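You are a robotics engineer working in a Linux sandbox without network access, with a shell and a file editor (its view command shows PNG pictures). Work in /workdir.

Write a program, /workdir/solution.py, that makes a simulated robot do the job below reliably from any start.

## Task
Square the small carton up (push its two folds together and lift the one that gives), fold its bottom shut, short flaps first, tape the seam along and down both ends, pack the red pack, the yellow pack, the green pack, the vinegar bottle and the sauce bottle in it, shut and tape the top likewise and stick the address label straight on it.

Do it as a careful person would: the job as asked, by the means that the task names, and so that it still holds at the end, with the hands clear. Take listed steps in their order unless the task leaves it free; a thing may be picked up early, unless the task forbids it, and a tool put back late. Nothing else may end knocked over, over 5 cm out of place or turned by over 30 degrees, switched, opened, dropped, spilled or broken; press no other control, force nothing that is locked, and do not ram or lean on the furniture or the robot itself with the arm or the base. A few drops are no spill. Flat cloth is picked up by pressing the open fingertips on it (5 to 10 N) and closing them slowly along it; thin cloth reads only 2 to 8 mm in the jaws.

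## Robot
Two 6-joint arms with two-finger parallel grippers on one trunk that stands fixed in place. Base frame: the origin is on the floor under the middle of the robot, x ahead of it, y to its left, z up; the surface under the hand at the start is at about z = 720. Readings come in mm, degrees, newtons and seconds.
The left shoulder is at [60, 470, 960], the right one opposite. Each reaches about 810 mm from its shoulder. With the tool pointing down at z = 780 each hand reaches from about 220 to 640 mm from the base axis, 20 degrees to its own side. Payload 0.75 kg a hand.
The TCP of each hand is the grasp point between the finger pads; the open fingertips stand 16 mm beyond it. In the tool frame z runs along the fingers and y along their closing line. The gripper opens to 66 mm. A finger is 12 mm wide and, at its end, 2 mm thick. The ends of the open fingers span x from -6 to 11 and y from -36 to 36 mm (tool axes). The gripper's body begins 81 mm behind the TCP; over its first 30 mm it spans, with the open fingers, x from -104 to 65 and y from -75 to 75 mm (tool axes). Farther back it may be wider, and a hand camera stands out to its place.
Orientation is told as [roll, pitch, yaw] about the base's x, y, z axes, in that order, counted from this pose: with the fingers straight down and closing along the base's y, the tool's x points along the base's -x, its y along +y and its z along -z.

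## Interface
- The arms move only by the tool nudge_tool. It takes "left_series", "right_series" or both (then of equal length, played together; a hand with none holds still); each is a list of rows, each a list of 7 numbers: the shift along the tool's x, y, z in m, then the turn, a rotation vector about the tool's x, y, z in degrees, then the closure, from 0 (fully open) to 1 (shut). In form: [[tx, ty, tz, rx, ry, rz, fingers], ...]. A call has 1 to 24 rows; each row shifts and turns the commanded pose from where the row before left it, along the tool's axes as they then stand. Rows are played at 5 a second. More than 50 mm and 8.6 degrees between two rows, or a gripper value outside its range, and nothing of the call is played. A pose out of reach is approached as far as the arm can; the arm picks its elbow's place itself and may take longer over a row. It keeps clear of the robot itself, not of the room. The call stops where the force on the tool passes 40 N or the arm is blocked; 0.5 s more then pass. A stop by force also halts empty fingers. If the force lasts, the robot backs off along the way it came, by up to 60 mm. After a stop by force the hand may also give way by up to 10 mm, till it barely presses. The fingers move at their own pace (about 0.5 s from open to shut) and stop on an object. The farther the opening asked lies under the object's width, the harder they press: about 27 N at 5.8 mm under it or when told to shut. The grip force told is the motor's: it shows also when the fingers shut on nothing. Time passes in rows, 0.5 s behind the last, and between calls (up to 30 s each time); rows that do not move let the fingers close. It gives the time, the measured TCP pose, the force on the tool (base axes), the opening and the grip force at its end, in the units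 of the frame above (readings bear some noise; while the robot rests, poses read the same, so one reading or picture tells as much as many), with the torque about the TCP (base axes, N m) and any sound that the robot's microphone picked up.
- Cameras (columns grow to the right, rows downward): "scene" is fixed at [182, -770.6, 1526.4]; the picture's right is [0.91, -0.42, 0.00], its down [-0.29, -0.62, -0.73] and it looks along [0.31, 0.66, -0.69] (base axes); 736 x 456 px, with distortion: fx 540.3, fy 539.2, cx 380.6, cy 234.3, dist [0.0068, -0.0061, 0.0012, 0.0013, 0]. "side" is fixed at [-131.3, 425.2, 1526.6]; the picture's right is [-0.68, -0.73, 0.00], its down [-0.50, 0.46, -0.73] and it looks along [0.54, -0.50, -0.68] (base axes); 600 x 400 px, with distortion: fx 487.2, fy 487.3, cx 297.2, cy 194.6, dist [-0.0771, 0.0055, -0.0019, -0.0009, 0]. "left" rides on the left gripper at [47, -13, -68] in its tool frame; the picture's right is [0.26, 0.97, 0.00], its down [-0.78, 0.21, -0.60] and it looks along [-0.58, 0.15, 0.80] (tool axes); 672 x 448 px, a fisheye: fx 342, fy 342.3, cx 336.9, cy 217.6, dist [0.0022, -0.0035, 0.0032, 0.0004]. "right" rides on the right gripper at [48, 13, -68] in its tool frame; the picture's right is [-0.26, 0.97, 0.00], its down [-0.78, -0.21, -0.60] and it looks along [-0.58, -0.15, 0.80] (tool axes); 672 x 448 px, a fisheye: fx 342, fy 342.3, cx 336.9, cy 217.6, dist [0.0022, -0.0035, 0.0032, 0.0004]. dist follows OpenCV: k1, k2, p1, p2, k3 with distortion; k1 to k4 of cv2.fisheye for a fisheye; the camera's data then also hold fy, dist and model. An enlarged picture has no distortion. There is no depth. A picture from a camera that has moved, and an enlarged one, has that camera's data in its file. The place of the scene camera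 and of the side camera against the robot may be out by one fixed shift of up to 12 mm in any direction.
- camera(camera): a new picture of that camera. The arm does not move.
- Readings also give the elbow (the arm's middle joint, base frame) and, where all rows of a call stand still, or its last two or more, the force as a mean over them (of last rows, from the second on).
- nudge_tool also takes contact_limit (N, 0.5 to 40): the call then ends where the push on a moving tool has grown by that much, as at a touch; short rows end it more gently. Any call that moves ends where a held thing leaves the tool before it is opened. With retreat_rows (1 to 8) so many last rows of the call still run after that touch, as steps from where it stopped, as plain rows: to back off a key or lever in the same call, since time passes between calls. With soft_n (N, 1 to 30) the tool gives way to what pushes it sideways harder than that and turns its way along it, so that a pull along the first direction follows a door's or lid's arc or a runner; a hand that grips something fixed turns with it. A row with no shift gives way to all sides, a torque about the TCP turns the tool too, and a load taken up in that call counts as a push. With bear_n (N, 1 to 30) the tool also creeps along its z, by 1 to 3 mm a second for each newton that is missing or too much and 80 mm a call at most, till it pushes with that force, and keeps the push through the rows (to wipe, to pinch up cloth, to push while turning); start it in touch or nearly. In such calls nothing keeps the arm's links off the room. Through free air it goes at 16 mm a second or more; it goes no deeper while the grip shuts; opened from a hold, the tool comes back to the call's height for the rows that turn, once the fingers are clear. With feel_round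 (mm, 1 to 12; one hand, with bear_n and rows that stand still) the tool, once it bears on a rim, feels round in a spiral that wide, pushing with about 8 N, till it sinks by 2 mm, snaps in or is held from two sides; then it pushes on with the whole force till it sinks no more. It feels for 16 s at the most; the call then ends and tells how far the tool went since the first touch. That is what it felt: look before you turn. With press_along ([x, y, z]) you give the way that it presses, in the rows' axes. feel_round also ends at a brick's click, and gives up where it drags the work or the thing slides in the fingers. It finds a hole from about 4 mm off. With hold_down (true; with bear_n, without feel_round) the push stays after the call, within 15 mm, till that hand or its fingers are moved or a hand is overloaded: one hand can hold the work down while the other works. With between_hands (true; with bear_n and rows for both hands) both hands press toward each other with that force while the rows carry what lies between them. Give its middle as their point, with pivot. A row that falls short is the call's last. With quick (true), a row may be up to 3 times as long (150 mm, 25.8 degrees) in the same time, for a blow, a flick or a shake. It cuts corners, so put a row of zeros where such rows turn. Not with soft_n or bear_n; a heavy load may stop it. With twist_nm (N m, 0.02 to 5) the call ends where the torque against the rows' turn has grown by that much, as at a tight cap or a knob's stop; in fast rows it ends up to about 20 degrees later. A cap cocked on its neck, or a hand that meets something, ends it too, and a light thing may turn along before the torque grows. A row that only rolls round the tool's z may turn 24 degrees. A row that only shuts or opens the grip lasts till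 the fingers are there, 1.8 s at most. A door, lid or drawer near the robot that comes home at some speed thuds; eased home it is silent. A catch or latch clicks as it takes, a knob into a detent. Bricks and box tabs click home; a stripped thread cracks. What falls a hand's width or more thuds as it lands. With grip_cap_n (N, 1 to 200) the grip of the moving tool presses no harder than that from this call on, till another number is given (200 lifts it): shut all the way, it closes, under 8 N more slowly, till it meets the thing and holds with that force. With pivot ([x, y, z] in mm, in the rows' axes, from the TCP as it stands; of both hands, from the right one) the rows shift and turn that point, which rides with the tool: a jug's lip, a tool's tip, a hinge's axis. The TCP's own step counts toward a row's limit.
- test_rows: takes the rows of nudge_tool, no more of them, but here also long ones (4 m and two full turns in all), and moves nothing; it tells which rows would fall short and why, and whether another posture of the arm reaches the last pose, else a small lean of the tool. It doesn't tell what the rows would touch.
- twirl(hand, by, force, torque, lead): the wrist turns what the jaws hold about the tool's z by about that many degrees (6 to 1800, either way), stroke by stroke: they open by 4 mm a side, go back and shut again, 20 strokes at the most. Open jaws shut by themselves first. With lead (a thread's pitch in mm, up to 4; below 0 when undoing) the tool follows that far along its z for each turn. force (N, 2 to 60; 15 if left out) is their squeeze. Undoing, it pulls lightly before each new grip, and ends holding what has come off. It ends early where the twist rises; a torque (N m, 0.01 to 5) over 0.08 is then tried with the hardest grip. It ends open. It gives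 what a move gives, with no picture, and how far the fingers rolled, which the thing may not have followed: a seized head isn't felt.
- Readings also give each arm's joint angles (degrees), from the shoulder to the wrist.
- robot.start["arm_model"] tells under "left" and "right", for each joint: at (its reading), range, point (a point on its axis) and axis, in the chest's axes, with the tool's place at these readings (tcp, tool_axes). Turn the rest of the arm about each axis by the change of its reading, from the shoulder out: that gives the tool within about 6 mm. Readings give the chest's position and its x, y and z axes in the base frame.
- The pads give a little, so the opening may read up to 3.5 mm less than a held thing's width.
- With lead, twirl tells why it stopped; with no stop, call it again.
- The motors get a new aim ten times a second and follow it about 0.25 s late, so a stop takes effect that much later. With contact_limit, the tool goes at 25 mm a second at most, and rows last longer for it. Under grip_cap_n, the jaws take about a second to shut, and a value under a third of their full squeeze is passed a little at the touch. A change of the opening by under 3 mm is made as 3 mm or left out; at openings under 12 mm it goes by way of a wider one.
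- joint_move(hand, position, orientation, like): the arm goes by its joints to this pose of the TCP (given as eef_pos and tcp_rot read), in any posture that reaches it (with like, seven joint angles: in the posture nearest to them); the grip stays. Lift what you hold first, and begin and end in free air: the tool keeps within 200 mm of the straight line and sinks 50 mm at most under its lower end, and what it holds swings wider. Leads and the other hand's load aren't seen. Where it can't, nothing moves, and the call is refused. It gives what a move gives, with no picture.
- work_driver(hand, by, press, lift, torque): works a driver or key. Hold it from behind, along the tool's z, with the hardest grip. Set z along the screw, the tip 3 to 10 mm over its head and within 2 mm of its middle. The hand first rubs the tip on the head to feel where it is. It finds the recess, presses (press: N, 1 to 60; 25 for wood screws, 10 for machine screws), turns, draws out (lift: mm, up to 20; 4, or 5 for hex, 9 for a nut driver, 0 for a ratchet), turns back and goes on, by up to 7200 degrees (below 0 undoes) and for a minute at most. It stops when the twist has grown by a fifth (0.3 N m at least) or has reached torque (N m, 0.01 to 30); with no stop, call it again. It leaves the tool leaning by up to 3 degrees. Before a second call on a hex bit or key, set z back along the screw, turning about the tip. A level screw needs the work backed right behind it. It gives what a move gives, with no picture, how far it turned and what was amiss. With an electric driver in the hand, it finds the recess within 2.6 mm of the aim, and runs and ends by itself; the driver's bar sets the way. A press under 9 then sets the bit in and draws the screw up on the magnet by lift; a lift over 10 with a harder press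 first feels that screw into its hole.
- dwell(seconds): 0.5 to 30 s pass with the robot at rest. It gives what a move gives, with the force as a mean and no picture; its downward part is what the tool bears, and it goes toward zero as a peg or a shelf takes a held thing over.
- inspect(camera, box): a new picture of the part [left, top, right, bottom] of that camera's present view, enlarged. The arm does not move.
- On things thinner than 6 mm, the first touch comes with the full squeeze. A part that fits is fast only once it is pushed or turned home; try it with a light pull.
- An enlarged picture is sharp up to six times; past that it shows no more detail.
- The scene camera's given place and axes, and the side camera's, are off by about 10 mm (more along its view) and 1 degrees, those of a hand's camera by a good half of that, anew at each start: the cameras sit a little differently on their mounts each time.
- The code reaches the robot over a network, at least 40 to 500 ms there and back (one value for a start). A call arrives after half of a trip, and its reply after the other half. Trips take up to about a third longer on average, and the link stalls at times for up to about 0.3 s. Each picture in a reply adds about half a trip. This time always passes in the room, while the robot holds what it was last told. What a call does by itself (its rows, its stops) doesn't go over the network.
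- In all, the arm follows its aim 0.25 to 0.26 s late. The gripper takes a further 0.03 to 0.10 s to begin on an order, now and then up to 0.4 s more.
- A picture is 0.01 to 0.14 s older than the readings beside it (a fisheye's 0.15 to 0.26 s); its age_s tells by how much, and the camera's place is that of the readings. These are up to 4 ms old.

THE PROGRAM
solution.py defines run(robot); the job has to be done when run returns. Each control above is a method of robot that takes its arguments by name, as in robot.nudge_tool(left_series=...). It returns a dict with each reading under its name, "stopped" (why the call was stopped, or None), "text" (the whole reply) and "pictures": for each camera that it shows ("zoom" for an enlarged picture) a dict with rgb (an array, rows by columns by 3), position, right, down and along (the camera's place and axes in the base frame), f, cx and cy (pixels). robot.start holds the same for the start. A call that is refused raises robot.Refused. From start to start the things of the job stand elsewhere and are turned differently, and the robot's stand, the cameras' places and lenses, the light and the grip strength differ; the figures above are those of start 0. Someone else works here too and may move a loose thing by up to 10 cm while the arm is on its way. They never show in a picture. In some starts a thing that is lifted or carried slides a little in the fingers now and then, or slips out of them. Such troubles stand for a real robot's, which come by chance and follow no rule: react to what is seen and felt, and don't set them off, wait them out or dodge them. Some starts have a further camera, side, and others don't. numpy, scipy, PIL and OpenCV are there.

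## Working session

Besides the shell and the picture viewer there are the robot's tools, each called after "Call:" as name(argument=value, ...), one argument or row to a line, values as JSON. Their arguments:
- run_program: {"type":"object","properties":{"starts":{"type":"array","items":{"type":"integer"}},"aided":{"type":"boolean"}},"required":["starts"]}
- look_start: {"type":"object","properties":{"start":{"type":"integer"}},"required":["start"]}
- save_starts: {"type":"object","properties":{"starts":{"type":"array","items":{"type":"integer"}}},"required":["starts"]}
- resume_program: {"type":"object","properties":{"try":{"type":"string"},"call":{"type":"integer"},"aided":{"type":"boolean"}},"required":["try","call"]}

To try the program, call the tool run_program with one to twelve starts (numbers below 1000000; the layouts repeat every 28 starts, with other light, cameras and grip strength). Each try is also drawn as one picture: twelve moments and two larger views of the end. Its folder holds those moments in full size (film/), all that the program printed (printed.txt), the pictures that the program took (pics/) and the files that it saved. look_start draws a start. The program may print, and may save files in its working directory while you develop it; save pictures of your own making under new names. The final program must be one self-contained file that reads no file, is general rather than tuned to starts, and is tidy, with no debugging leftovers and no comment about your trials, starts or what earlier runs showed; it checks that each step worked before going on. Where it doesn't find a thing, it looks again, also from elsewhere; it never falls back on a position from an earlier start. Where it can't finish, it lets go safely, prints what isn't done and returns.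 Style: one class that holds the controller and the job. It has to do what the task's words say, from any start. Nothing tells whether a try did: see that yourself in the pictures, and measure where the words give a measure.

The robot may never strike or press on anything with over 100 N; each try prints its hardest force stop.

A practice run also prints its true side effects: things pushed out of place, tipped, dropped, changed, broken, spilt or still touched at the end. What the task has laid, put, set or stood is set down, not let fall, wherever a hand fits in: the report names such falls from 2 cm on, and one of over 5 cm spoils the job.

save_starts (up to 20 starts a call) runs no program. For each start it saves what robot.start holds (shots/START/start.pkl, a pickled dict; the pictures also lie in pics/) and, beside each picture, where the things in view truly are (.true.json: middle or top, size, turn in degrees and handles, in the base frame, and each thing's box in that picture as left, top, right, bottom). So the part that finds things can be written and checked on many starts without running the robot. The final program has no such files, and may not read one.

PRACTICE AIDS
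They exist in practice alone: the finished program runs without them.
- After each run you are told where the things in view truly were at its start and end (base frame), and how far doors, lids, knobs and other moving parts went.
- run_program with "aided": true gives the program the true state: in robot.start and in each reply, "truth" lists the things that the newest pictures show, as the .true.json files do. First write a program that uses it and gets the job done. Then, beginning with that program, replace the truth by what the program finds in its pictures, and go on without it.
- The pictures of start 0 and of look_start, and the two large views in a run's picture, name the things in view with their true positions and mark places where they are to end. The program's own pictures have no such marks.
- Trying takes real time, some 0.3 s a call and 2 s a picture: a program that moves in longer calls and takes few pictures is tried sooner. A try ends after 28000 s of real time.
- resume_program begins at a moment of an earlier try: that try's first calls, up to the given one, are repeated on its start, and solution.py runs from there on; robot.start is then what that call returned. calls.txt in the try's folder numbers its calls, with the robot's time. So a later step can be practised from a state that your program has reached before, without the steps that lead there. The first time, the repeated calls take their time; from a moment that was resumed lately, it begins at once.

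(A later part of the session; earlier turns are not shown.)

```bash
cd /workdir; mkdir -p tools view; cat > tools/montage.py <<'E'
import sys
from PIL import Image, ImageDraw
def montage(files, out, cols=2, scale=1.0, labels=None):
    ims=[Image.open(f).convert('RGB') if isinstance(f,str) else Image.fromarray(f) for f in files]
    ims=[i.resize((int(i.width*scale),int(i.height*scale)),Image.LANCZOS) for i in ims]
    w=max(i.width for i in ims);h=max(i.height for i in ims)
    rows=(len(ims)+cols-1)//cols
    M=Image.new('RGB',(w*cols,h*rows))
    for k,i in enumerate(ims):
        d=ImageDraw.Draw(i)
        t=labels[k] if labels else (files[k][-40:] if isinstance(files[k],str) else str(k))
        d.rectangle([0,0,6*len(t)+4,12],fill=(0,0,0)); d.text((2,0),t,fill=(255,255,0))
        M.paste(i,((k%cols)*w,(k//cols)*h))
    M.save(out)
if __name__=='__main__':
    montage(sys.argv[4:],sys.argv[1],int(sys.argv[2]),float(sys.argv[3]))
E
python3 tools/montage.py view/m.png 3 0.9 shots/{0,1,2,3,4,5,6,7,8}/pics/000_scene.png
python3 - <<'E'
import json,pickle
for s in range(28):
    T={}
    for n in ['scene','right','left','side']:
        try: d=json.load(open(f'shots/{s}/pics/000_{n}.true.json'))
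        except: continue
        for k,v in d.items():
            if isinstance(v,list):
                for x in v: T[x['name']]=x
    st=pickle.load(open(f'shots/{s}/start.pkl','rb'))
    print(s,list(st['pictures']),st['chest position'],st['left_eef_pos'],st['right_eef_pos'], st['pictures']['scene']['position'])
    for k in T:
        if 'moves' not in T[k]: print('    ',k,T[k].get('centre',T[k].get('top')),T[k]['size'],T[k]['yaw'])
E
```

```text
0 ['scene', 'right', 'left', 'side'] [0.1, -0.1, 960.0] [301.1, 186.0, 1107.9] [279.1, -73.6, 1060.6] [ 182.  -770.6 1526.4]
     small carton [460.0, -76.0, 722.0] [220.0, 136.0, 4.0] -87.0
     red pack [355.0, 174.0, 782.0] [72.0, 35.0, 112.0] -14.0
     small carton inside [398.0, -80.0, 798.0] [208.0, 138.0] -87.0
     yellow pack [370.0, 247.0, 782.0] [72.0, 35.0, 112.0] -11.0
     green pack [384.0, 321.0, 782.0] [72.0, 35.0, 112.0] -8.0
     vinegar bottle [454.0, 185.0, 772.0] [34.0, 34.0, 92.0] -11.0
     sauce bottle [472.0, 274.0, 772.0] [34.0, 34.0, 92.0] -11.0
     address label [460.0, -409.0, 795.0] [76.0, 114.0, 0.0] -84.0
     sampler tray [409.0, 240.0, 727.0] [200.0, 250.0, 15.0] -11.0
1 ['scene', 'right', 'left', 'side'] [0.0, 0.1, 959.9] [346.2, 335.7, 1087.8] [350.3, -34.8, 988.8] [1078.6  346.8 1485.3]
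     small carton [424.0, 18.0, 722.0] [220.0, 136.0, 4.0] -83.0
     red pack [563.0, 334.0, 782.0] [72.0, 35.0, 112.0] 107.0
     small carton inside [362.0, 11.0, 798.0] [208.0, 138.0] -83.0
     yellow pack [493.0, 308.0, 782.0] [72.0, 35.0, 112.0] 110.0
     green pack [422.0, 283.0, 782.0] [72.0, 35.0, 112.0] 113.0
     vinegar bottle [503.0, 413.0, 772.0] [34.0, 34.0, 92.0] 110.0
     sauce bottle [418.0, 382.0, 772.0] [34.0, 34.0, 92.0] 110.0
     address label [459.0, -331.0, 795.0] [76.0, 114.0, 0.0] -83.0
2 ['scene', 'right', 'left', 'side'] [0.0, -0.1, 960.2] [309.1, 171.8, 1097.1] [346.1, -66.1, 1036.0] [ 288.7 -605.5 1664.5]
     small carton [447.0, -24.0, 722.0] [220.0, 136.0, 4.0] -80.0
     red pack [625.0, 317.0, 782.0] [72.0, 35.0, 112.0] 148.0
     small carton inside [386.0, -35.0, 798.0] [208.0, 138.0] -80.0
     yellow pack [589.0, 252.0, 782.0] [72.0, 35.0, 112.0] 151.0
     green pack [553.0, 186.0, 782.0] [72.0, 35.0, 112.0] 154.0
     vinegar bottle [528.0, 337.0, 772.0] [34.0, 34.0, 92.0] 151.0
     sauce bottle [484.0, 258.0, 772.0] [34.0, 34.0, 92.0] 151.0
     address label [553.0, -359.0, 795.0] [76.0, 114.0, 0.0] -77.0
3 ['scene', 'right', 'left', 'side'] [0.1, -0.0, 960.1] [344.4, 236.9, 1061.5] [342.1, -82.3, 989.7] [ 684.1  452.2 1681.9]
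     small carton [424.0, -32.0, 722.0] [220.0, 136.0, 4.0] -83.0
     red pack [249.0, 310.0, 782.0] [72.0, 35.0, 112.0] -82.0
     small carton inside [362.0, -39.0, 798.0] [208.0, 138.0] -83.0
     yellow pack [322.0, 324.0, 782.0] [72.0, 35.0, 112.0] -79.0
     green pack [396.0, 339.0, 782.0] [72.0, 35.0, 112.0] -76.0
     vinegar bottle [297.0, 222.0, 772.0] [34.0, 34.0, 92.0] -79.0
     sauce bottle [385.0, 240.0, 772.0] [34.0, 34.0, 92.0] -79.0
     address label [459.0, -381.0, 795.0] [76.0, 114.0, 0.0] -83.0
4 ['scene', 'right', 'left', 'side'] [-0.1, 0.0, 960.1] [333.6, 251.8, 1054.4] [343.7, -75.9, 989.8] [-165.6  500.4 1967.5]
     small carton [386.0, -14.0, 722.0] [220.0, 136.0, 4.0] -86.0
     red pack [443.0, 307.0, 782.0] [72.0, 35.0, 112.0] -105.0
     small carton inside [324.0, -18.0, 798.0] [208.0, 138.0] -86.0
     yellow pack [516.0, 291.0, 782.0] [72.0, 35.0, 112.0] -102.0
     green pack [590.0, 275.0, 782.0] [72.0, 35.0, 112.0] -99.0
     vinegar bottle [452.0, 207.0, 772.0] [34.0, 34.0, 92.0] -102.0
     sauce bottle [540.0, 189.0, 772.0] [34.0, 34.0, 92.0] -102.0
     address label [433.0, -372.0, 795.0] [76.0, 114.0, 0.0] -75.0
5 ['scene', 'right', 'left', 'side'] [0.0, 0.1, 960.1] [337.2, 247.3, 1097.4] [347.8, -57.3, 989.5] [ 709.4 -474.1 1657.2]
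     small carton [375.0, -38.0, 722.0] [220.0, 136.0, 4.0] -95.0
     red pack [297.0, 286.0, 782.0] [72.0, 35.0, 112.0] -91.0
     small carton inside [314.0, -32.0, 798.0] [208.0, 138.0] -95.0
     yellow pack [372.0, 289.0, 782.0] [72.0, 35.0, 112.0] -88.0
     green pack [447.0, 291.0, 782.0] [72.0, 35.0, 112.0] -85.0
     vinegar bottle [330.0, 192.0, 772.0] [34.0, 34.0, 92.0] -88.0
     sauce bottle [420.0, 195.0, 772.0] [34.0, 34.0, 92.0] -88.0
     address label [337.0, -377.0, 795.0] [76.0, 114.0, 0.0] -80.0
6 ['scene', 'right', 'left', 'side'] [-0.1, -0.1, 960.0] [308.3, 283.1, 1101.9] [345.7, -66.1, 988.9] [ 835.4 -643.2 1523.1]
     small carton [433.0, -18.0, 722.0] [220.0, 136.0, 4.0] -73.0
     red pack [505.0, 275.0, 782.0] [72.0, 35.0, 112.0] 81.0
     small carton inside [373.0, -36.0, 798.0] [208.0, 138.0] -73.0
     yellow pack [431.0, 282.0, 782.0] [72.0, 35.0, 112.0] 84.0
     green pack [356.0, 289.0, 782.0] [72.0, 35.0, 112.0] 87.0
     vinegar bottle [485.0, 372.0, 772.0] [34.0, 34.0, 92.0] 84.0
     sauce bottle [395.0, 381.0, 772.0] [34.0, 34.0, 92.0] 84.0
     address label [558.0, -375.0, 795.0] [76.0, 114.0, 0.0] -93.0
7 ['scene', 'right', 'left', 'side'] [0.0, -0.1, 960.0] [337.2, 247.4, 1105.1] [285.6, -41.0, 1066.0] [-181.9 -577.5 1468.5]
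     small carton [363.0, -38.0, 722.0] [220.0, 136.0, 4.0] -64.0
     red pack [360.0, 336.0, 782.0] [72.0, 35.0, 112.0] -92.0
     small carton inside [307.0, -65.0, 798.0] [208.0, 138.0] -64.0
     yellow pack [435.0, 338.0, 782.0] [72.0, 35.0, 112.0] -89.0
     green pack [510.0, 340.0, 782.0] [72.0, 35.0, 112.0] -86.0
     vinegar bottle [392.0, 242.0, 772.0] [34.0, 34.0, 92.0] -89.0
     sauce bottle [482.0, 244.0, 772.0] [34.0, 34.0, 92.0] -89.0
     address label [455.0, -364.0, 795.0] [76.0, 114.0, 0.0] -87.0
     sampler tray [436.0, 298.0, 727.0] [200.0, 250.0, 15.0] -89.0
8 ['scene', 'right', 'left', 'side'] [0.1, -0.1, 959.9] [337.2, 102.5, 990.1] [357.4, -215.1, 1020.6] [ 228.6 -853.7 1538.4]
     small carton [384.0, -130.0, 722.0] [220.0, 136.0, 4.0] -91.0
     red pack [413.0, 198.0, 782.0] [72.0, 35.0, 112.0] 138.0
     small carton inside [322.0, -129.0, 798.0] [208.0, 138.0] -91.0
     yellow pack [365.0, 140.0, 782.0] [72.0, 35.0, 112.0] 141.0
     green pack [318.0, 81.0, 782.0] [72.0, 35.0, 112.0] 144.0
     vinegar bottle [320.0, 234.0, 772.0] [34.0, 34.0, 92.0] 141.0
     sauce bottle [263.0, 165.0, 772.0] [34.0, 34.0, 92.0] 141.0
     address label [387.0, -463.0, 795.0] [76.0, 114.0, 0.0] -94.0
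     sampler tray [334.0, 165.0, 727.0] [200.0, 250.0, 15.0] 141.0
9 ['scene', 'right', 'left', 'side'] [0.0, 0.1, 960.0] [397.5, 409.4, 1052.7] [287.3, 27.8, 988.5] [-352.   775.1 2271.1]
     small carton [423.0, 68.0, 722.0] [220.0, 136.0, 4.0] -89.0
     red pack [397.0, 273.0, 782.0] [72.0, 35.0, 112.0] 20.0
     small carton inside [361.0, 67.0, 798.0] [208.0, 138.0] -89.0
     yellow pack [368.0, 342.0, 782.0] [72.0, 35.0, 112.0] 23.0
     green pack [339.0, 412.0, 782.0] [72.0, 35.0, 112.0] 26.0
     vinegar bottle [473.0, 337.0, 772.0] [34.0, 34.0, 92.0] 23.0
     sauce bottle [439.0, 420.0, 772.0] [34.0, 34.0, 92.0] 23.0
     address label [457.0, -312.0, 795.0] [76.0, 114.0, 0.0] -85.0
     sampler tray [405.0, 358.0, 727.0] [200.0, 250.0, 15.0] 23.0
10 ['scene', 'right', 'left', 'side'] [0.0, 0.1, 960.1] [289.5, 204.0, 1118.0] [344.7, -73.4, 989.6] [ 151.1 -746.5 1490.3]
     small carton [411.0, -46.0, 722.0] [220.0, 136.0, 4.0] -72.0
     red pack [439.0, 356.0, 782.0] [72.0, 35.0, 112.0] -172.0
     small carton inside [352.0, -65.0, 798.0] [208.0, 138.0] -72.0
     yellow pack [454.0, 282.0, 782.0] [72.0, 35.0, 112.0] -169.0
     green pack [469.0, 209.0, 782.0] [72.0, 35.0, 112.0] -166.0
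     vinegar bottle [352.0, 308.0, 772.0] [34.0, 34.0, 92.0] -169.0
     sauce bottle [370.0, 219.0, 772.0] [34.0, 34.0, 92.0] -169.0
     address label [484.0, -364.0, 795.0] [76.0, 114.0, 0.0] -73.0
11 ['scene', 'right', 'left', 'side'] [-0.0, -0.0, 960.0] [286.6, 753.1, 1041.3] [347.1, -59.2, 989.4] [-190.1  660.6 1672.2]
     small carton [480.0, -29.0, 722.0] [220.0, 136.0, 4.0] -87.0
     red pack [507.0, 184.0, 782.0] [72.0, 35.0, 112.0] -17.0
     small carton inside [418.0, -32.0, 798.0] [208.0, 138.0] -87.0
     yellow pack [525.0, 257.0, 782.0] [72.0, 35.0, 112.0] -14.0
     green pack [544.0, 330.0, 782.0] [72.0, 35.0, 112.0] -11.0
     vinegar bottle [606.0, 190.0, 772.0] [34.0, 34.0, 92.0] -14.0
     sauce bottle [628.0, 277.0, 772.0] [34.0, 34.0, 92.0] -14.0
     address label [454.0, -372.0, 795.0] [76.0, 114.0, 0.0] -85.0
     stiff open pouch [575.0, 760.0, 815.0] [108.0, 66.0, 189.0] -95.0
12 ['scene', 'right', 'left', 'side'] [-0.1, -0.1, 959.9] [371.8, 189.3, 991.0] [335.8, -105.9, 990.3] [ 181.3 -893.  1468. ]
     small carton [363.0, -131.0, 722.0] [220.0, 136.0, 4.0] -68.0
     red pack [285.0, 213.0, 782.0] [72.0, 35.0, 112.0] -61.0
     small carton inside [306.0, -154.0, 798.0] [208.0, 138.0] -68.0
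     yellow pack [348.0, 252.0, 782.0] [72.0, 35.0, 112.0] -58.0
     green pack [412.0, 292.0, 782.0] [72.0, 35.0, 112.0] -55.0
     vinegar bottle [360.0, 148.0, 772.0] [34.0, 34.0, 92.0] -58.0
     sauce bottle [437.0, 195.0, 772.0] [34.0, 34.0, 92.0] -58.0
     address label [467.0, -456.0, 795.0] [76.0, 114.0, 0.0] -92.0
     sampler tray [369.0, 218.0, 727.0] [200.0, 250.0, 15.0] -58.0
13 ['scene', 'right', 'left', 'side'] [-0.1, -0.2, 960.0] [306.6, 330.9, 1025.0] [288.0, 6.0, 988.7] [1006.2  299.1 1573.9]
     small carton [396.0, 50.0, 722.0] [220.0, 136.0, 4.0] -91.0
     red pack [400.0, 326.0, 782.0] [72.0, 35.0, 112.0] 91.0
     small carton inside [334.0, 52.0, 798.0] [208.0, 138.0] -91.0
     yellow pack [325.0, 320.0, 782.0] [72.0, 35.0, 112.0] 94.0
     green pack [250.0, 314.0, 782.0] [72.0, 35.0, 112.0] 97.0
     vinegar bottle [363.0, 418.0, 772.0] [34.0, 34.0, 92.0] 94.0
     sauce bottle [273.0, 411.0, 772.0] [34.0, 34.0, 92.0] 94.0
     address label [442.0, -327.0, 795.0] [76.0, 114.0, 0.0] -86.0
     sampler tray [322.0, 360.0, 727.0] [200.0, 250.0, 15.0] 94.0
14 ['scene', 'right', 'left', 'side'] [-0.1, -0.0, 959.8] [293.1, 382.7, 1029.0] [351.9, 4.4, 988.2] [ -85.8  695.3 1987.4]
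     small carton [420.0, 53.0, 722.0] [220.0, 136.0, 4.0] -109.0
     red pack [464.0, 396.0, 782.0] [72.0, 35.0, 112.0] 130.0
     small carton inside [361.0, 74.0, 798.0] [208.0, 138.0] -109.0
     yellow pack [409.0, 345.0, 782.0] [72.0, 35.0, 112.0] 133.0
     green pack [354.0, 294.0, 782.0] [72.0, 35.0, 112.0] 136.0
     vinegar bottle [377.0, 445.0, 772.0] [34.0, 34.0, 92.0] 133.0
     sauce bottle [311.0, 384.0, 772.0] [34.0, 34.0, 92.0] 133.0
     address label [457.0, -319.0, 795.0] [76.0, 114.0, 0.0] -81.0
15 ['scene', 'right', 'left', 'side'] [0.1, 0.1, 960.0] [329.4, 257.4, 1098.7] [350.3, -38.6, 989.3] [ 203.4 -735.6 1483.6]
     small carton [426.0, -46.0, 722.0] [220.0, 136.0, 4.0] -78.0
     red pack [275.0, 272.0, 782.0] [72.0, 35.0, 112.0] -68.0
     small carton inside [365.0, -58.0, 798.0] [208.0, 138.0] -78.0
     yellow pack [343.0, 303.0, 782.0] [72.0, 35.0, 112.0] -65.0
     green pack [412.0, 334.0, 782.0] [72.0, 35.0, 112.0] -62.0
     vinegar bottle [342.0, 198.0, 772.0] [34.0, 34.0, 92.0] -65.0
     sauce bottle [424.0, 236.0, 772.0] [34.0, 34.0, 92.0] -65.0
     address label [460.0, -375.0, 795.0] [76.0, 114.0, 0.0] -83.0
16 ['scene', 'right', 'left', 'side'] [0.1, -0.0, 959.9] [365.4, 309.5, 1087.7] [285.8, -39.9, 1063.1] [ 246.3 -744.8 1448.7]
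     small carton [473.0, 4.0, 722.0] [220.0, 136.0, 4.0] -83.0
     red pack [458.0, 444.0, 782.0] [72.0, 35.0, 112.0] -130.0
     small carton inside [411.0, -3.0, 798.0] [208.0, 138.0] -83.0
     yellow pack [518.0, 399.0, 782.0] [72.0, 35.0, 112.0] -127.0
     green pack [578.0, 354.0, 782.0] [72.0, 35.0, 112.0] -124.0
     vinegar bottle [425.0, 349.0, 772.0] [34.0, 34.0, 92.0] -127.0
     sauce bottle [498.0, 296.0, 772.0] [34.0, 34.0, 92.0] -127.0
     address label [601.0, -319.0, 795.0] [76.0, 114.0, 0.0] -92.0
     sampler tray [494.0, 367.0, 727.0] [200.0, 250.0, 15.0] -127.0
17 ['scene', 'right', 'left', 'side'] [0.0, -0.1, 960.2] [327.0, 261.2, 1116.9] [287.3, -25.0, 1054.8] [ 248.  -711.5 1514.3]
     small carton [420.0, 18.0, 722.0] [220.0, 136.0, 4.0] -77.0
     red pack [547.0, 380.0, 782.0] [72.0, 35.0, 112.0] 129.0
     small carton inside [359.0, 4.0, 798.0] [208.0, 138.0] -77.0
     yellow pack [491.0, 330.0, 782.0] [72.0, 35.0, 112.0] 132.0
     green pack [435.0, 280.0, 782.0] [72.0, 35.0, 112.0] 135.0
     vinegar bottle [462.0, 431.0, 772.0] [34.0, 34.0, 92.0] 132.0
     sauce bottle [394.0, 371.0, 772.0] [34.0, 34.0, 92.0] 132.0
     address label [452.0, -312.0, 795.0] [76.0, 114.0, 0.0] -102.0
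18 ['scene', 'right', 'left', 'side'] [0.0, -0.1, 960.2] [283.8, 756.2, 1069.7] [276.2, -85.6, 1074.4] [ 173.1 -480.  1814.3]
     small carton [450.0, -36.0, 722.0] [220.0, 136.0, 4.0] -85.0
     red pack [563.0, 187.0, 782.0] [72.0, 35.0, 112.0] 36.0
     small carton inside [388.0, -42.0, 798.0] [208.0, 138.0] -85.0
     yellow pack [515.0, 245.0, 782.0] [72.0, 35.0, 112.0] 39.0
     green pack [467.0, 303.0, 782.0] [72.0, 35.0, 112.0] 42.0
     vinegar bottle [617.0, 270.0, 772.0] [34.0, 34.0, 92.0] 39.0
     sauce bottle [560.0, 340.0, 772.0] [34.0, 34.0, 92.0] 39.0
     address label [471.0, -416.0, 795.0] [76.0, 114.0, 0.0] -91.0
     stiff open pouch [575.0, 710.0, 815.0] [108.0, 66.0, 189.0] -95.0
19 ['scene', 'right', 'left', 'side'] [0.2, 0.0, 960.1] [301.0, 184.9, 1103.6] [286.6, -31.5, 1046.9] [ 111.8 -728.1 1512.1]
     small carton [372.0, -12.0, 722.0] [220.0, 136.0, 4.0] -89.0
     red pack [451.0, 188.0, 782.0] [72.0, 35.0, 112.0] 67.0
     small carton inside [310.0, -13.0, 798.0] [208.0, 138.0] -89.0
     yellow pack [380.0, 213.0, 782.0] [72.0, 35.0, 112.0] 70.0
     green pack [309.0, 238.0, 782.0] [72.0, 35.0, 112.0] 73.0
     vinegar bottle [454.0, 287.0, 772.0] [34.0, 34.0, 92.0] 70.0
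     sauce bottle [369.0, 317.0, 772.0] [34.0, 34.0, 92.0] 70.0
     address label [444.0, -362.0, 795.0] [76.0, 114.0, 0.0] -89.0
20 ['scene', 'right', 'left', 'side'] [0.1, -0.1, 960.1] [380.8, 291.2, 1020.6] [277.6, -77.4, 1060.8] [ 240.3 -724.2 1529.3]
     small carton [446.0, -42.0, 722.0] [220.0, 136.0, 4.0] -101.0
     red pack [467.0, 227.0, 782.0] [72.0, 35.0, 112.0] -5.0
     small carton inside [385.0, -30.0, 798.0] [208.0, 138.0] -101.0
     yellow pack [470.0, 302.0, 782.0] [72.0, 35.0, 112.0] -2.0
     green pack [472.0, 377.0, 782.0] [72.0, 35.0, 112.0] 1.0
     vinegar bottle [563.0, 254.0, 772.0] [34.0, 34.0, 92.0] -2.0
     sauce bottle [566.0, 344.0, 772.0] [34.0, 34.0, 92.0] -2.0
     address label [385.0, -375.0, 795.0] [76.0, 114.0, 0.0] -88.0
     sampler tray [510.0, 301.0, 727.0] [200.0, 250.0, 15.0] -2.0
21 ['scene', 'right', 'left', 'side'] [0.1, -0.0, 960.0] [334.7, 110.8, 1023.4] [331.7, -118.8, 990.7] [1071.6  -28.8 1608.9]
     small carton [442.0, -118.0, 722.0] [220.0, 136.0, 4.0] -99.0
     red pack [434.0, 99.0, 782.0] [72.0, 35.0, 112.0] 33.0
     small carton inside [380.0, -108.0, 798.0] [208.0, 138.0] -99.0
     yellow pack [390.0, 160.0, 782.0] [72.0, 35.0, 112.0] 36.0
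     green pack [346.0, 220.0, 782.0] [72.0, 35.0, 112.0] 39.0
     vinegar bottle [493.0, 179.0, 772.0] [34.0, 34.0, 92.0] 36.0
     sauce bottle [440.0, 252.0, 772.0] [34.0, 34.0, 92.0] 36.0
     address label [491.0, -475.0, 795.0] [76.0, 114.0, 0.0] -87.0
     sampler tray [422.0, 183.0, 727.0] [200.0, 250.0, 15.0] 36.0
22 ['scene', 'right', 'left', 'side'] [-0.1, -0.1, 960.1] [335.5, 108.1, 1022.4] [266.4, -111.7, 1080.3] [ 238.6 -850.  1532. ]
     small carton [410.0, -148.0, 722.0] [220.0, 136.0, 4.0] -77.0
     red pack [357.0, 122.0, 782.0] [72.0, 35.0, 112.0] -26.0
     small carton inside [350.0, -161.0, 798.0] [208.0, 138.0] -77.0
     yellow pack [386.0, 191.0, 782.0] [72.0, 35.0, 112.0] -23.0
     green pack [416.0, 260.0, 782.0] [72.0, 35.0, 112.0] -20.0
     vinegar bottle [456.0, 112.0, 772.0] [34.0, 34.0, 92.0] -23.0
     sauce bottle [491.0, 195.0, 772.0] [34.0, 34.0, 92.0] -23.0
     address label [519.0, -478.0, 795.0] [76.0, 114.0, 0.0] -82.0
     sampler tray [423.0, 175.0, 727.0] [200.0, 250.0, 15.0] -23.0
23 ['scene', 'right', 'left', 'side'] [-0.0, 0.1, 960.0] [339.6, 702.5, 1080.4] [323.0, -141.1, 1021.7] [-132.6  647.6 1721.4]
     small carton [455.0, -133.0, 722.0] [220.0, 136.0, 4.0] -79.0
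     red pack [561.0, 103.0, 782.0] [72.0, 35.0, 112.0] 77.0
     small carton inside [394.0, -145.0, 798.0] [208.0, 138.0] -79.0
     yellow pack [487.0, 116.0, 782.0] [72.0, 35.0, 112.0] 80.0
     green pack [414.0, 129.0, 782.0] [72.0, 35.0, 112.0] 83.0
     vinegar bottle [548.0, 202.0, 772.0] [34.0, 34.0, 92.0] 80.0
     sauce bottle [460.0, 217.0, 772.0] [34.0, 34.0, 92.0] 80.0
     address label [453.0, -472.0, 795.0] [76.0, 114.0, 0.0] -95.0
     stiff open pouch [575.0, 660.0, 815.0] [108.0, 66.0, 189.0] -95.0
24 ['scene', 'right', 'left', 'side'] [0.0, -0.0, 960.0] [380.6, 344.1, 1114.9] [351.3, -28.8, 988.9] [1037.1  116.7 1600.7]
     small carton [424.0, 18.0, 722.0] [220.0, 136.0, 4.0] -83.0
     red pack [423.0, 402.0, 782.0] [72.0, 35.0, 112.0] -168.0
     small carton inside [362.0, 11.0, 798.0] [208.0, 138.0] -83.0
     yellow pack [442.0, 329.0, 782.0] [72.0, 35.0, 112.0] -165.0
     green pack [461.0, 256.0, 782.0] [72.0, 35.0, 112.0] -162.0
     vinegar bottle [338.0, 349.0, 772.0] [34.0, 34.0, 92.0] -166.0
     sauce bottle [361.0, 262.0, 772.0] [34.0, 34.0, 92.0] -166.0
     address label [459.0, -331.0, 795.0] [76.0, 114.0, 0.0] -83.0
25 ['scene', 'right', 'left', 'side'] [0.2, 0.0, 959.8] [354.5, 396.5, 1092.1] [352.0, -6.0, 988.7] [-146.7  690.6 1984.5]
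     small carton [360.0, 95.0, 722.0] [220.0, 136.0, 4.0] -90.0
     red pack [502.0, 321.0, 782.0] [72.0, 35.0, 112.0] 27.0
     small carton inside [298.0, 95.0, 798.0] [208.0, 138.0] -90.0
     yellow pack [465.0, 386.0, 782.0] [72.0, 35.0, 112.0] 30.0
     green pack [428.0, 451.0, 782.0] [72.0, 35.0, 112.0] 33.0
     vinegar bottle [570.0, 394.0, 772.0] [34.0, 34.0, 92.0] 30.0
     sauce bottle [526.0, 472.0, 772.0] [34.0, 34.0, 92.0] 30.0
     address label [440.0, -271.0, 795.0] [76.0, 114.0, 0.0] -93.0
26 ['scene', 'right', 'left', 'side'] [0.1, 0.0, 960.0] [311.3, 168.0, 1079.2] [367.3, -196.5, 991.0] [ 866.2 -685.1 1521.4]
     small carton [362.0, -123.0, 722.0] [220.0, 136.0, 4.0] -81.0
     red pack [302.0, 161.0, 782.0] [72.0, 35.0, 112.0] -36.0
     small carton inside [301.0, -133.0, 798.0] [208.0, 138.0] -81.0
     yellow pack [344.0, 224.0, 782.0] [72.0, 35.0, 112.0] -33.0
     green pack [385.0, 287.0, 782.0] [72.0, 35.0, 112.0] -30.0
     vinegar bottle [398.0, 134.0, 772.0] [34.0, 34.0, 92.0] -33.0
     sauce bottle [448.0, 209.0, 772.0] [34.0, 34.0, 92.0] -33.0
     address label [489.0, -465.0, 795.0] [76.0, 114.0, 0.0] -95.0
27 ['scene', 'right', 'left', 'side'] [-0.1, 0.0, 960.0] [307.5, 175.4, 1106.2] [342.6, -81.7, 989.5] [ 340.8 -601.8 1679.4]
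     small carton [478.0, -26.0, 722.0] [220.0, 136.0, 4.0] -84.0
     red pack [640.0, 321.0, 782.0] [72.0, 35.0, 112.0] 126.0
     small carton inside [416.0, -33.0, 798.0] [208.0, 138.0] -84.0
     yellow pack [582.0, 274.0, 782.0] [72.0, 35.0, 112.0] 129.0
     green pack [523.0, 227.0, 782.0] [72.0, 35.0, 112.0] 132.0
     vinegar bottle [557.0, 376.0, 772.0] [34.0, 34.0, 92.0] 129.0
     sauce bottle [487.0, 319.0, 772.0] [34.0, 34.0, 92.0] 129.0
     address label [528.0, -366.0, 795.0] [76.0, 114.0, 0.0] -102.0
```

View /workdir/view/m.png

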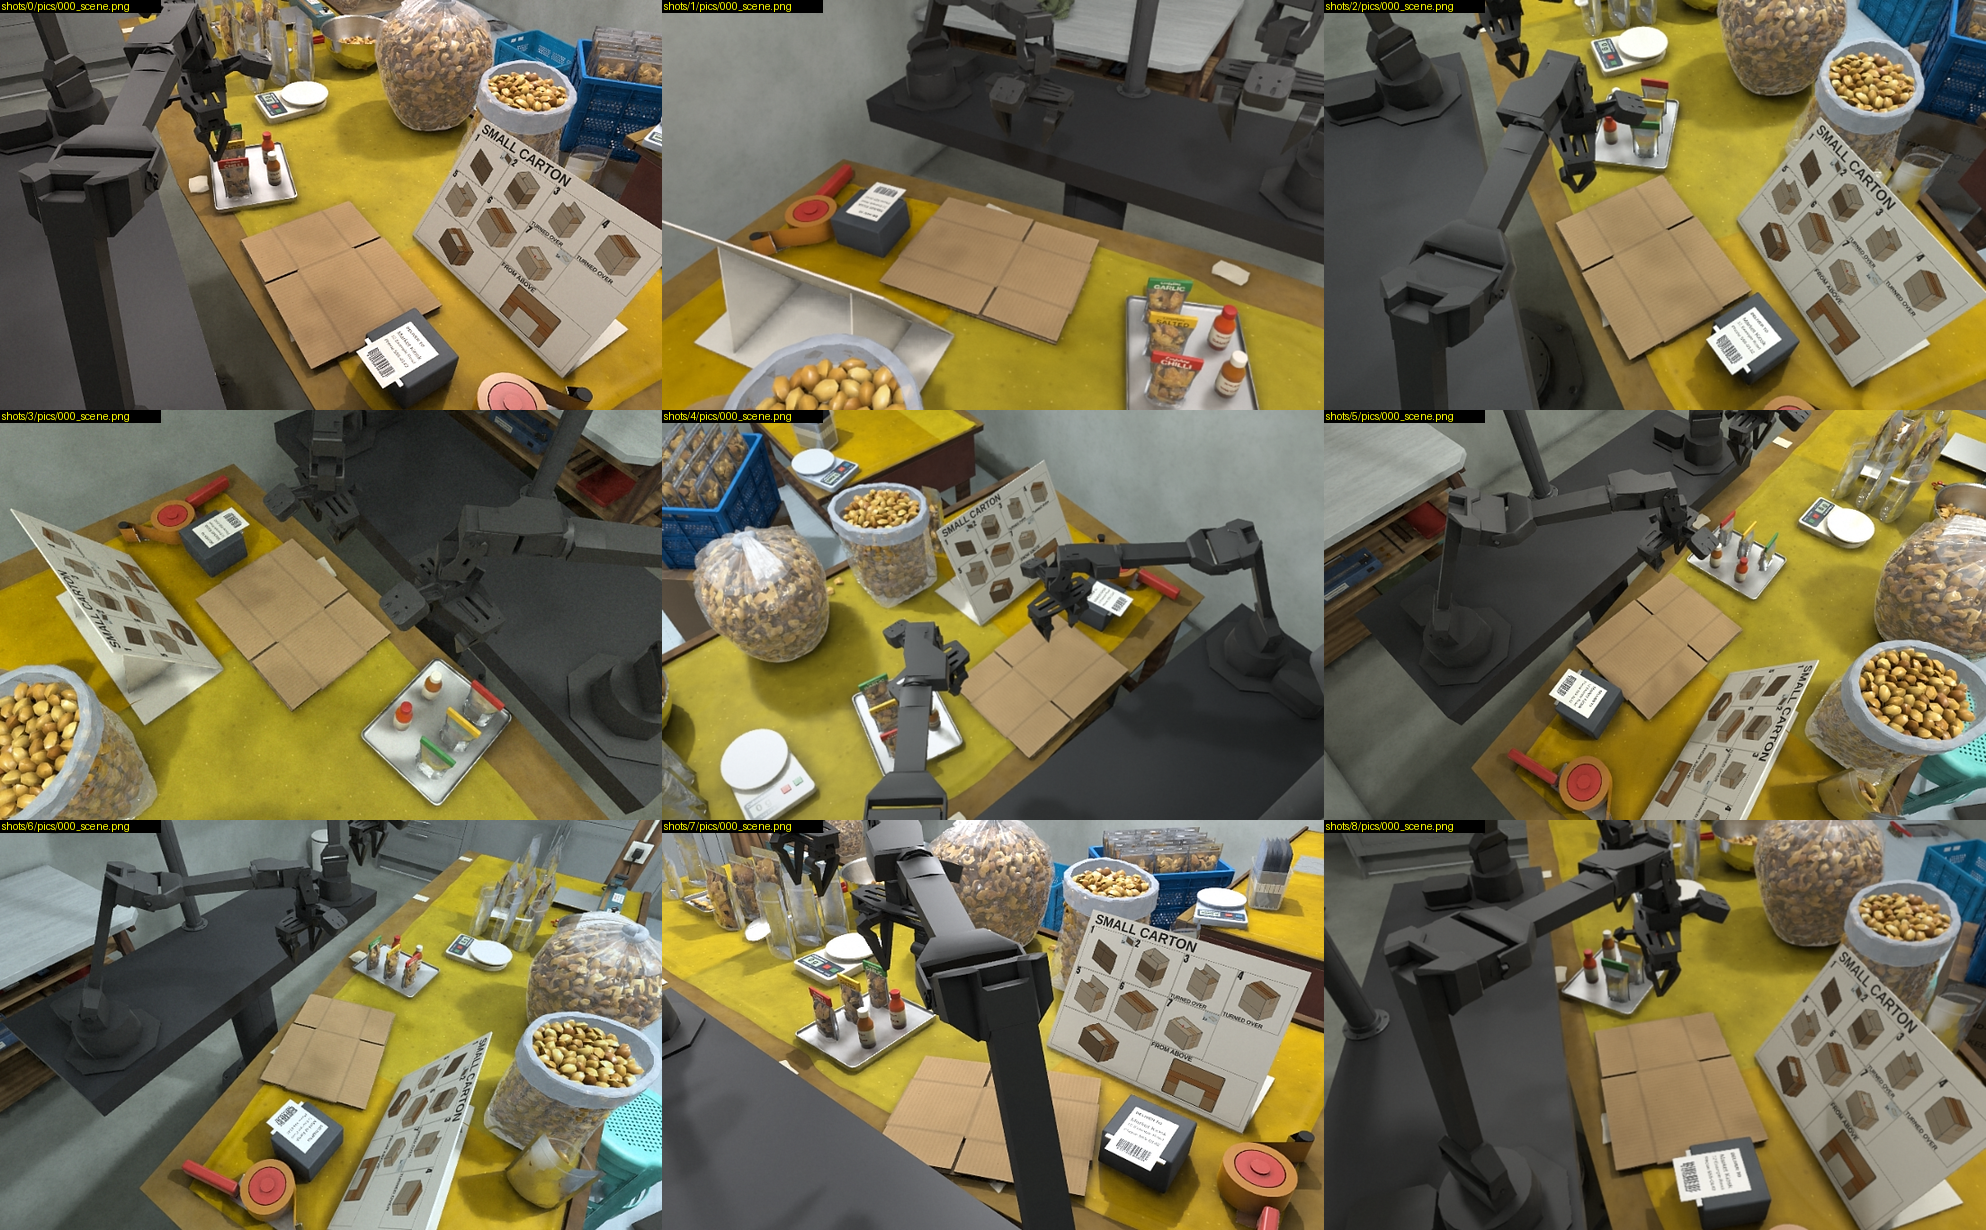

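```bash
cd /workdir; cat > solution.py <<'E'
import numpy as np, json
from PIL import Image
def run(robot):
    for t in robot.start.get('truth',[]): print(t)
    boxes=[[460,120,736,420],[500,160,620,260],[560,200,690,300],[620,240,736,340],[470,230,590,330],[510,290,640,400],[380,330,520,450]]
    for b in boxes:
        r=robot.inspect(camera='scene',box=b)
        print(r['text'])
        print({k:(v.shape if k=='rgb' else v) for k,v in r['pictures']['zoom'].items()})
    print([m for m in dir(robot) if not m.startswith('_')])
    r=robot.nudge_tool(right_series=[[0,-0.04,0,0,0,0,0]]*10)
    print(r['text'])
    print(r.keys(), r['pictures'].keys())
    for t in r.get('truth',[]): print(t)
    r=robot.camera(camera='right')
    for t in r.get('truth',[]): print(t)
    r=robot.inspect(camera='right',box=[136,20,536,300])
    print({k:(v.shape if k=='rgb' else v) for k,v in r['pictures']['zoom'].items()})
    r=robot.test_rows(right_series=[[0,-0.4,0,0,0,0,0]]*3)
    print(r)
E
```

```text
(no output)
```

Call:
run_program(
  starts=[0],
  aided=true,
)

```text
start 0: the program ran to its end; ended at 10 s after 11 calls; force stops 0; side effects: none; picture: runs/003_start0/film.png
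truly, at the start (base frame, mm): small carton middle [460.0, -76.0, 722.0], turned -87.0 degrees; red pack middle [355.0, 174.0, 782.0], turned -14.0 degrees; small carton inside top [398.0, -80.0, 798.0], turned -87.0 degrees; yellow pack middle [370.0, 247.0, 782.0], turned -11.0 degrees; green pack middle [384.0, 321.0, 782.0], turned -8.0 degrees; vinegar bottle middle [454.0, 185.0, 772.0], turned -11.0 degrees; sauce bottle middle [472.0, 274.0, 772.0], turned -11.0 degrees; address label middle [460.0, -409.0, 795.0], turned -84.0 degrees; small carton left bottom flap middle [356.0, -47.0, 728.0], turned to 0.0 degrees (shut 90.0, open 0.0); small carton front bottom flap middle [354.0, -82.0, 722.0], turned to 0.0 degrees (shut 90.0, open 0.0); small carton back bottom flap middle [363.0, -232.0, 731.0], turned to 0.0 degrees (shut 90.0, open 0.0); small carton left wall middle [458.0, -41.0, 728.0], turned to 2.0 degrees (shut 90.0, open 0.0); small carton right bottom flap middle [369.0, -267.0, 724.0], turned to -0.0 degrees (shut 90.0, open 0.0); sampler tray middle [409.0, 240.0, 727.0], turned -11.0 degrees; small carton back wall middle [469.0, -226.0, 731.0], turned to 178.0 degrees (shut 90.0, open 0.0); small carton left top flap middle [560.0, -35.0, 728.0], turned to 0.0 degrees (shut 90.0, open 0.0)
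truly, at the end (base frame, mm): small carton middle [460.0, -76.0, 722.0], turned -87.0 degrees; red pack middle [355.0, 174.0, 782.0], turned -14.0 degrees; small carton inside top [398.0, -80.0, 798.0], turned -87.0 degrees; yellow pack middle [370.0, 247.0, 782.0], turned -11.0 degrees; green pack middle [384.0, 321.0, 782.0], turned -8.0 degrees; vinegar bottle middle [454.0, 185.0, 772.0], turned -11.0 degrees; sauce bottle middle [472.0, 274.0, 772.0], turned -11.0 degrees; address label middle [460.0, -409.0, 795.0], turned -84.0 degrees; label feeder middle [486.0, -406.0, 757.0], turned -84.0 degrees; sampler tray middle [409.0, 240.0, 727.0], turned -11.0 degrees; small carton right bottom flap middle [369.0, -267.0, 724.0], turned to -0.0 degrees (shut 90.0, open 0.0); small carton back bottom flap middle [363.0, -232.0, 731.0], turned to 0.0 degrees (shut 90.0, open 0.0); red tape gun middle [552.0, -571.0, 749.0], turned 12.0 degrees; small carton left bottom flap middle [356.0, -47.0, 728.0], turned to 0.0 degrees (shut 90.0, open 0.0)
truly, parts that move: small carton left bottom flap turns from 90 (shut) to 0 (open) degrees: 0 at the start, 0 to 0 on the way, 0 at the end; small carton front bottom flap turns from 90 (shut) to 0 (open) degrees: 0 at the start, 0 to 0 on the way, 0 at the end; small carton back bottom flap turns from 90 (shut) to 0 (open) degrees: 0 at the start, 0 to 0 on the way, 0 at the end; small carton left wall turns from 90 (shut) to 0 (open) degrees: 2 at the start, 2 to 2 on the way, 2 at the end; small carton right bottom flap turns from 90 (shut) to 0 (open) degrees: -0 at the start, -0 to -0 on the way, -0 at the end; small carton back wall turns from 90 (shut) to 0 (open) degrees: 178 at the start, 178 to 178 on the way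, 178 at the end; small carton left top flap turns from 90 (shut) to 0 (open) degrees: 0 at the start, 0 to 0 on the way, 0 at the end; small carton right wall turns from 90 (shut) to 0 (open) degrees: 2 at the start, 2 to 2 on the way, 2 at the end
rees; no clear posture reaches the last pose from here)', 'right hand would fall short': 'row 2, 3 (row 2: the arm is stretched; short by 330.0 mm and 0.0 degrees; no clear posture reaches the last pose from here)', 'truth': [{'name': 'small carton', 'centre': [460.0, -76.0, 722.0], 'size': [220.0, 136.0, 4.0], 'yaw': -87.0, 'tilt': 0, 'foot_top_z': [720.0, 723.0]}, {'name': 'red pack', 'centre': [355.0, 174.0, 782.0], 'size': [72.0, 35.0, 112.0], 'yaw': -14.0, 'tilt': 0, 'foot_top_z': [726.0, 838.0]}, {'name': 'small carton inside', 'top': [398.0, -80.0, 798.0], 'size': [208.0, 138.0], 'yaw': -87.0}, {'name': 'yellow pack', 'centre': [370.0, 247.0, 782.0], 'size': [72.0, 35.0, 112.0], 'yaw': -11.0, 'tilt': 0, 'foot_top_z': [726.0, 838.0]}, {'name': 'green pack', 'centre': [384.0, 321.0, 782.0], 'size': [72.0, 35.0, 112.0], 'yaw': -8.0, 'tilt': 0, 'foot_top_z': [726.0, 838.0]}, {'name': 'vinegar bottle', 'centre': [454.0, 185.0, 772.0], 'size': [34.0, 34.0, 92.0], 'yaw': -11.0, 'tilt': 0, 'foot_top_z': [726.0, 818.0]}, {'name': 'sauce bottle', 'centre': [472.0, 274.0, 772.0], 'size': [34.0, 34.0, 92.0], 'yaw': -11.0, 'tilt': 0, 'foot_top_z': [726.0, 818.0]}, {'name': 'address label', 'centre': [460.0, -409.0, 795.0], 'size': [76.0, 114.0, 0.0], 'yaw': -84.0, 'tilt': 0, 'foot_top_z': [794.0, 796.0]}, {'name': 'label feeder', 'centre': [486.0, -406.0, 757.0], 'size': [120.0, 118.0, 75.0], 'yaw': -84.0, 'tilt': 0, 'foot_top_z': [720.0, 795.0]}, {'name': 'sampler tray', 'centre': [409.0, 240.0, 727.0], 'size': [200.0, 250.0, 15.0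], 'yaw': -11.0, 'tilt': 0, 'foot_top_z': [720.0, 735.0]}, {'name': 'small carton right bottom flap', 'centre': [369.0, -267.0, 724.0], 'handles': [[337.0, -244.0, 724.0]], 'moves': 'turns', 'axis': [-0.06, 1.0, -0.03], 'pivot': [407.0, -265.0, 724.0], 'now': -0.0, 'shut_open': [90.0, 0.0]}, {'name': 'small carton back bottom flap', 'centre': [363.0, -232.0, 731.0], 'handles': [[335.0, -269.0, 731.0]], 'moves': 'turns', 'axis': [0.06, -1.0, 0.0], 'pivot': [401.0, -230.0, 731.0], 'now': 0.0, 'shut_open': [90.0, 0.0]}, {'name': 'red tape gun', 'centre': [552.0, -571.0, 749.0], 'size': [307.0, 125.0, 58.0], 'yaw': 12.0, 'tilt': 0, 'foot_top_z': [720.0, 778.0], 'handles': [[464.0, -607.0, 749.0]]}, {'name': 'small carton left bottom flap', 'centre': [356.0, -47.0, 728.0], 'handles': [[328.0, -73.0, 729.0]], 'moves': 'turns', 'axis': [0.06, -1.0, 0.03], 'pivot': [394.0, -45.0, 728.0], 'now': 0.0, 'shut_open': [90.0, 0.0]}], 'pictures': {}}
```

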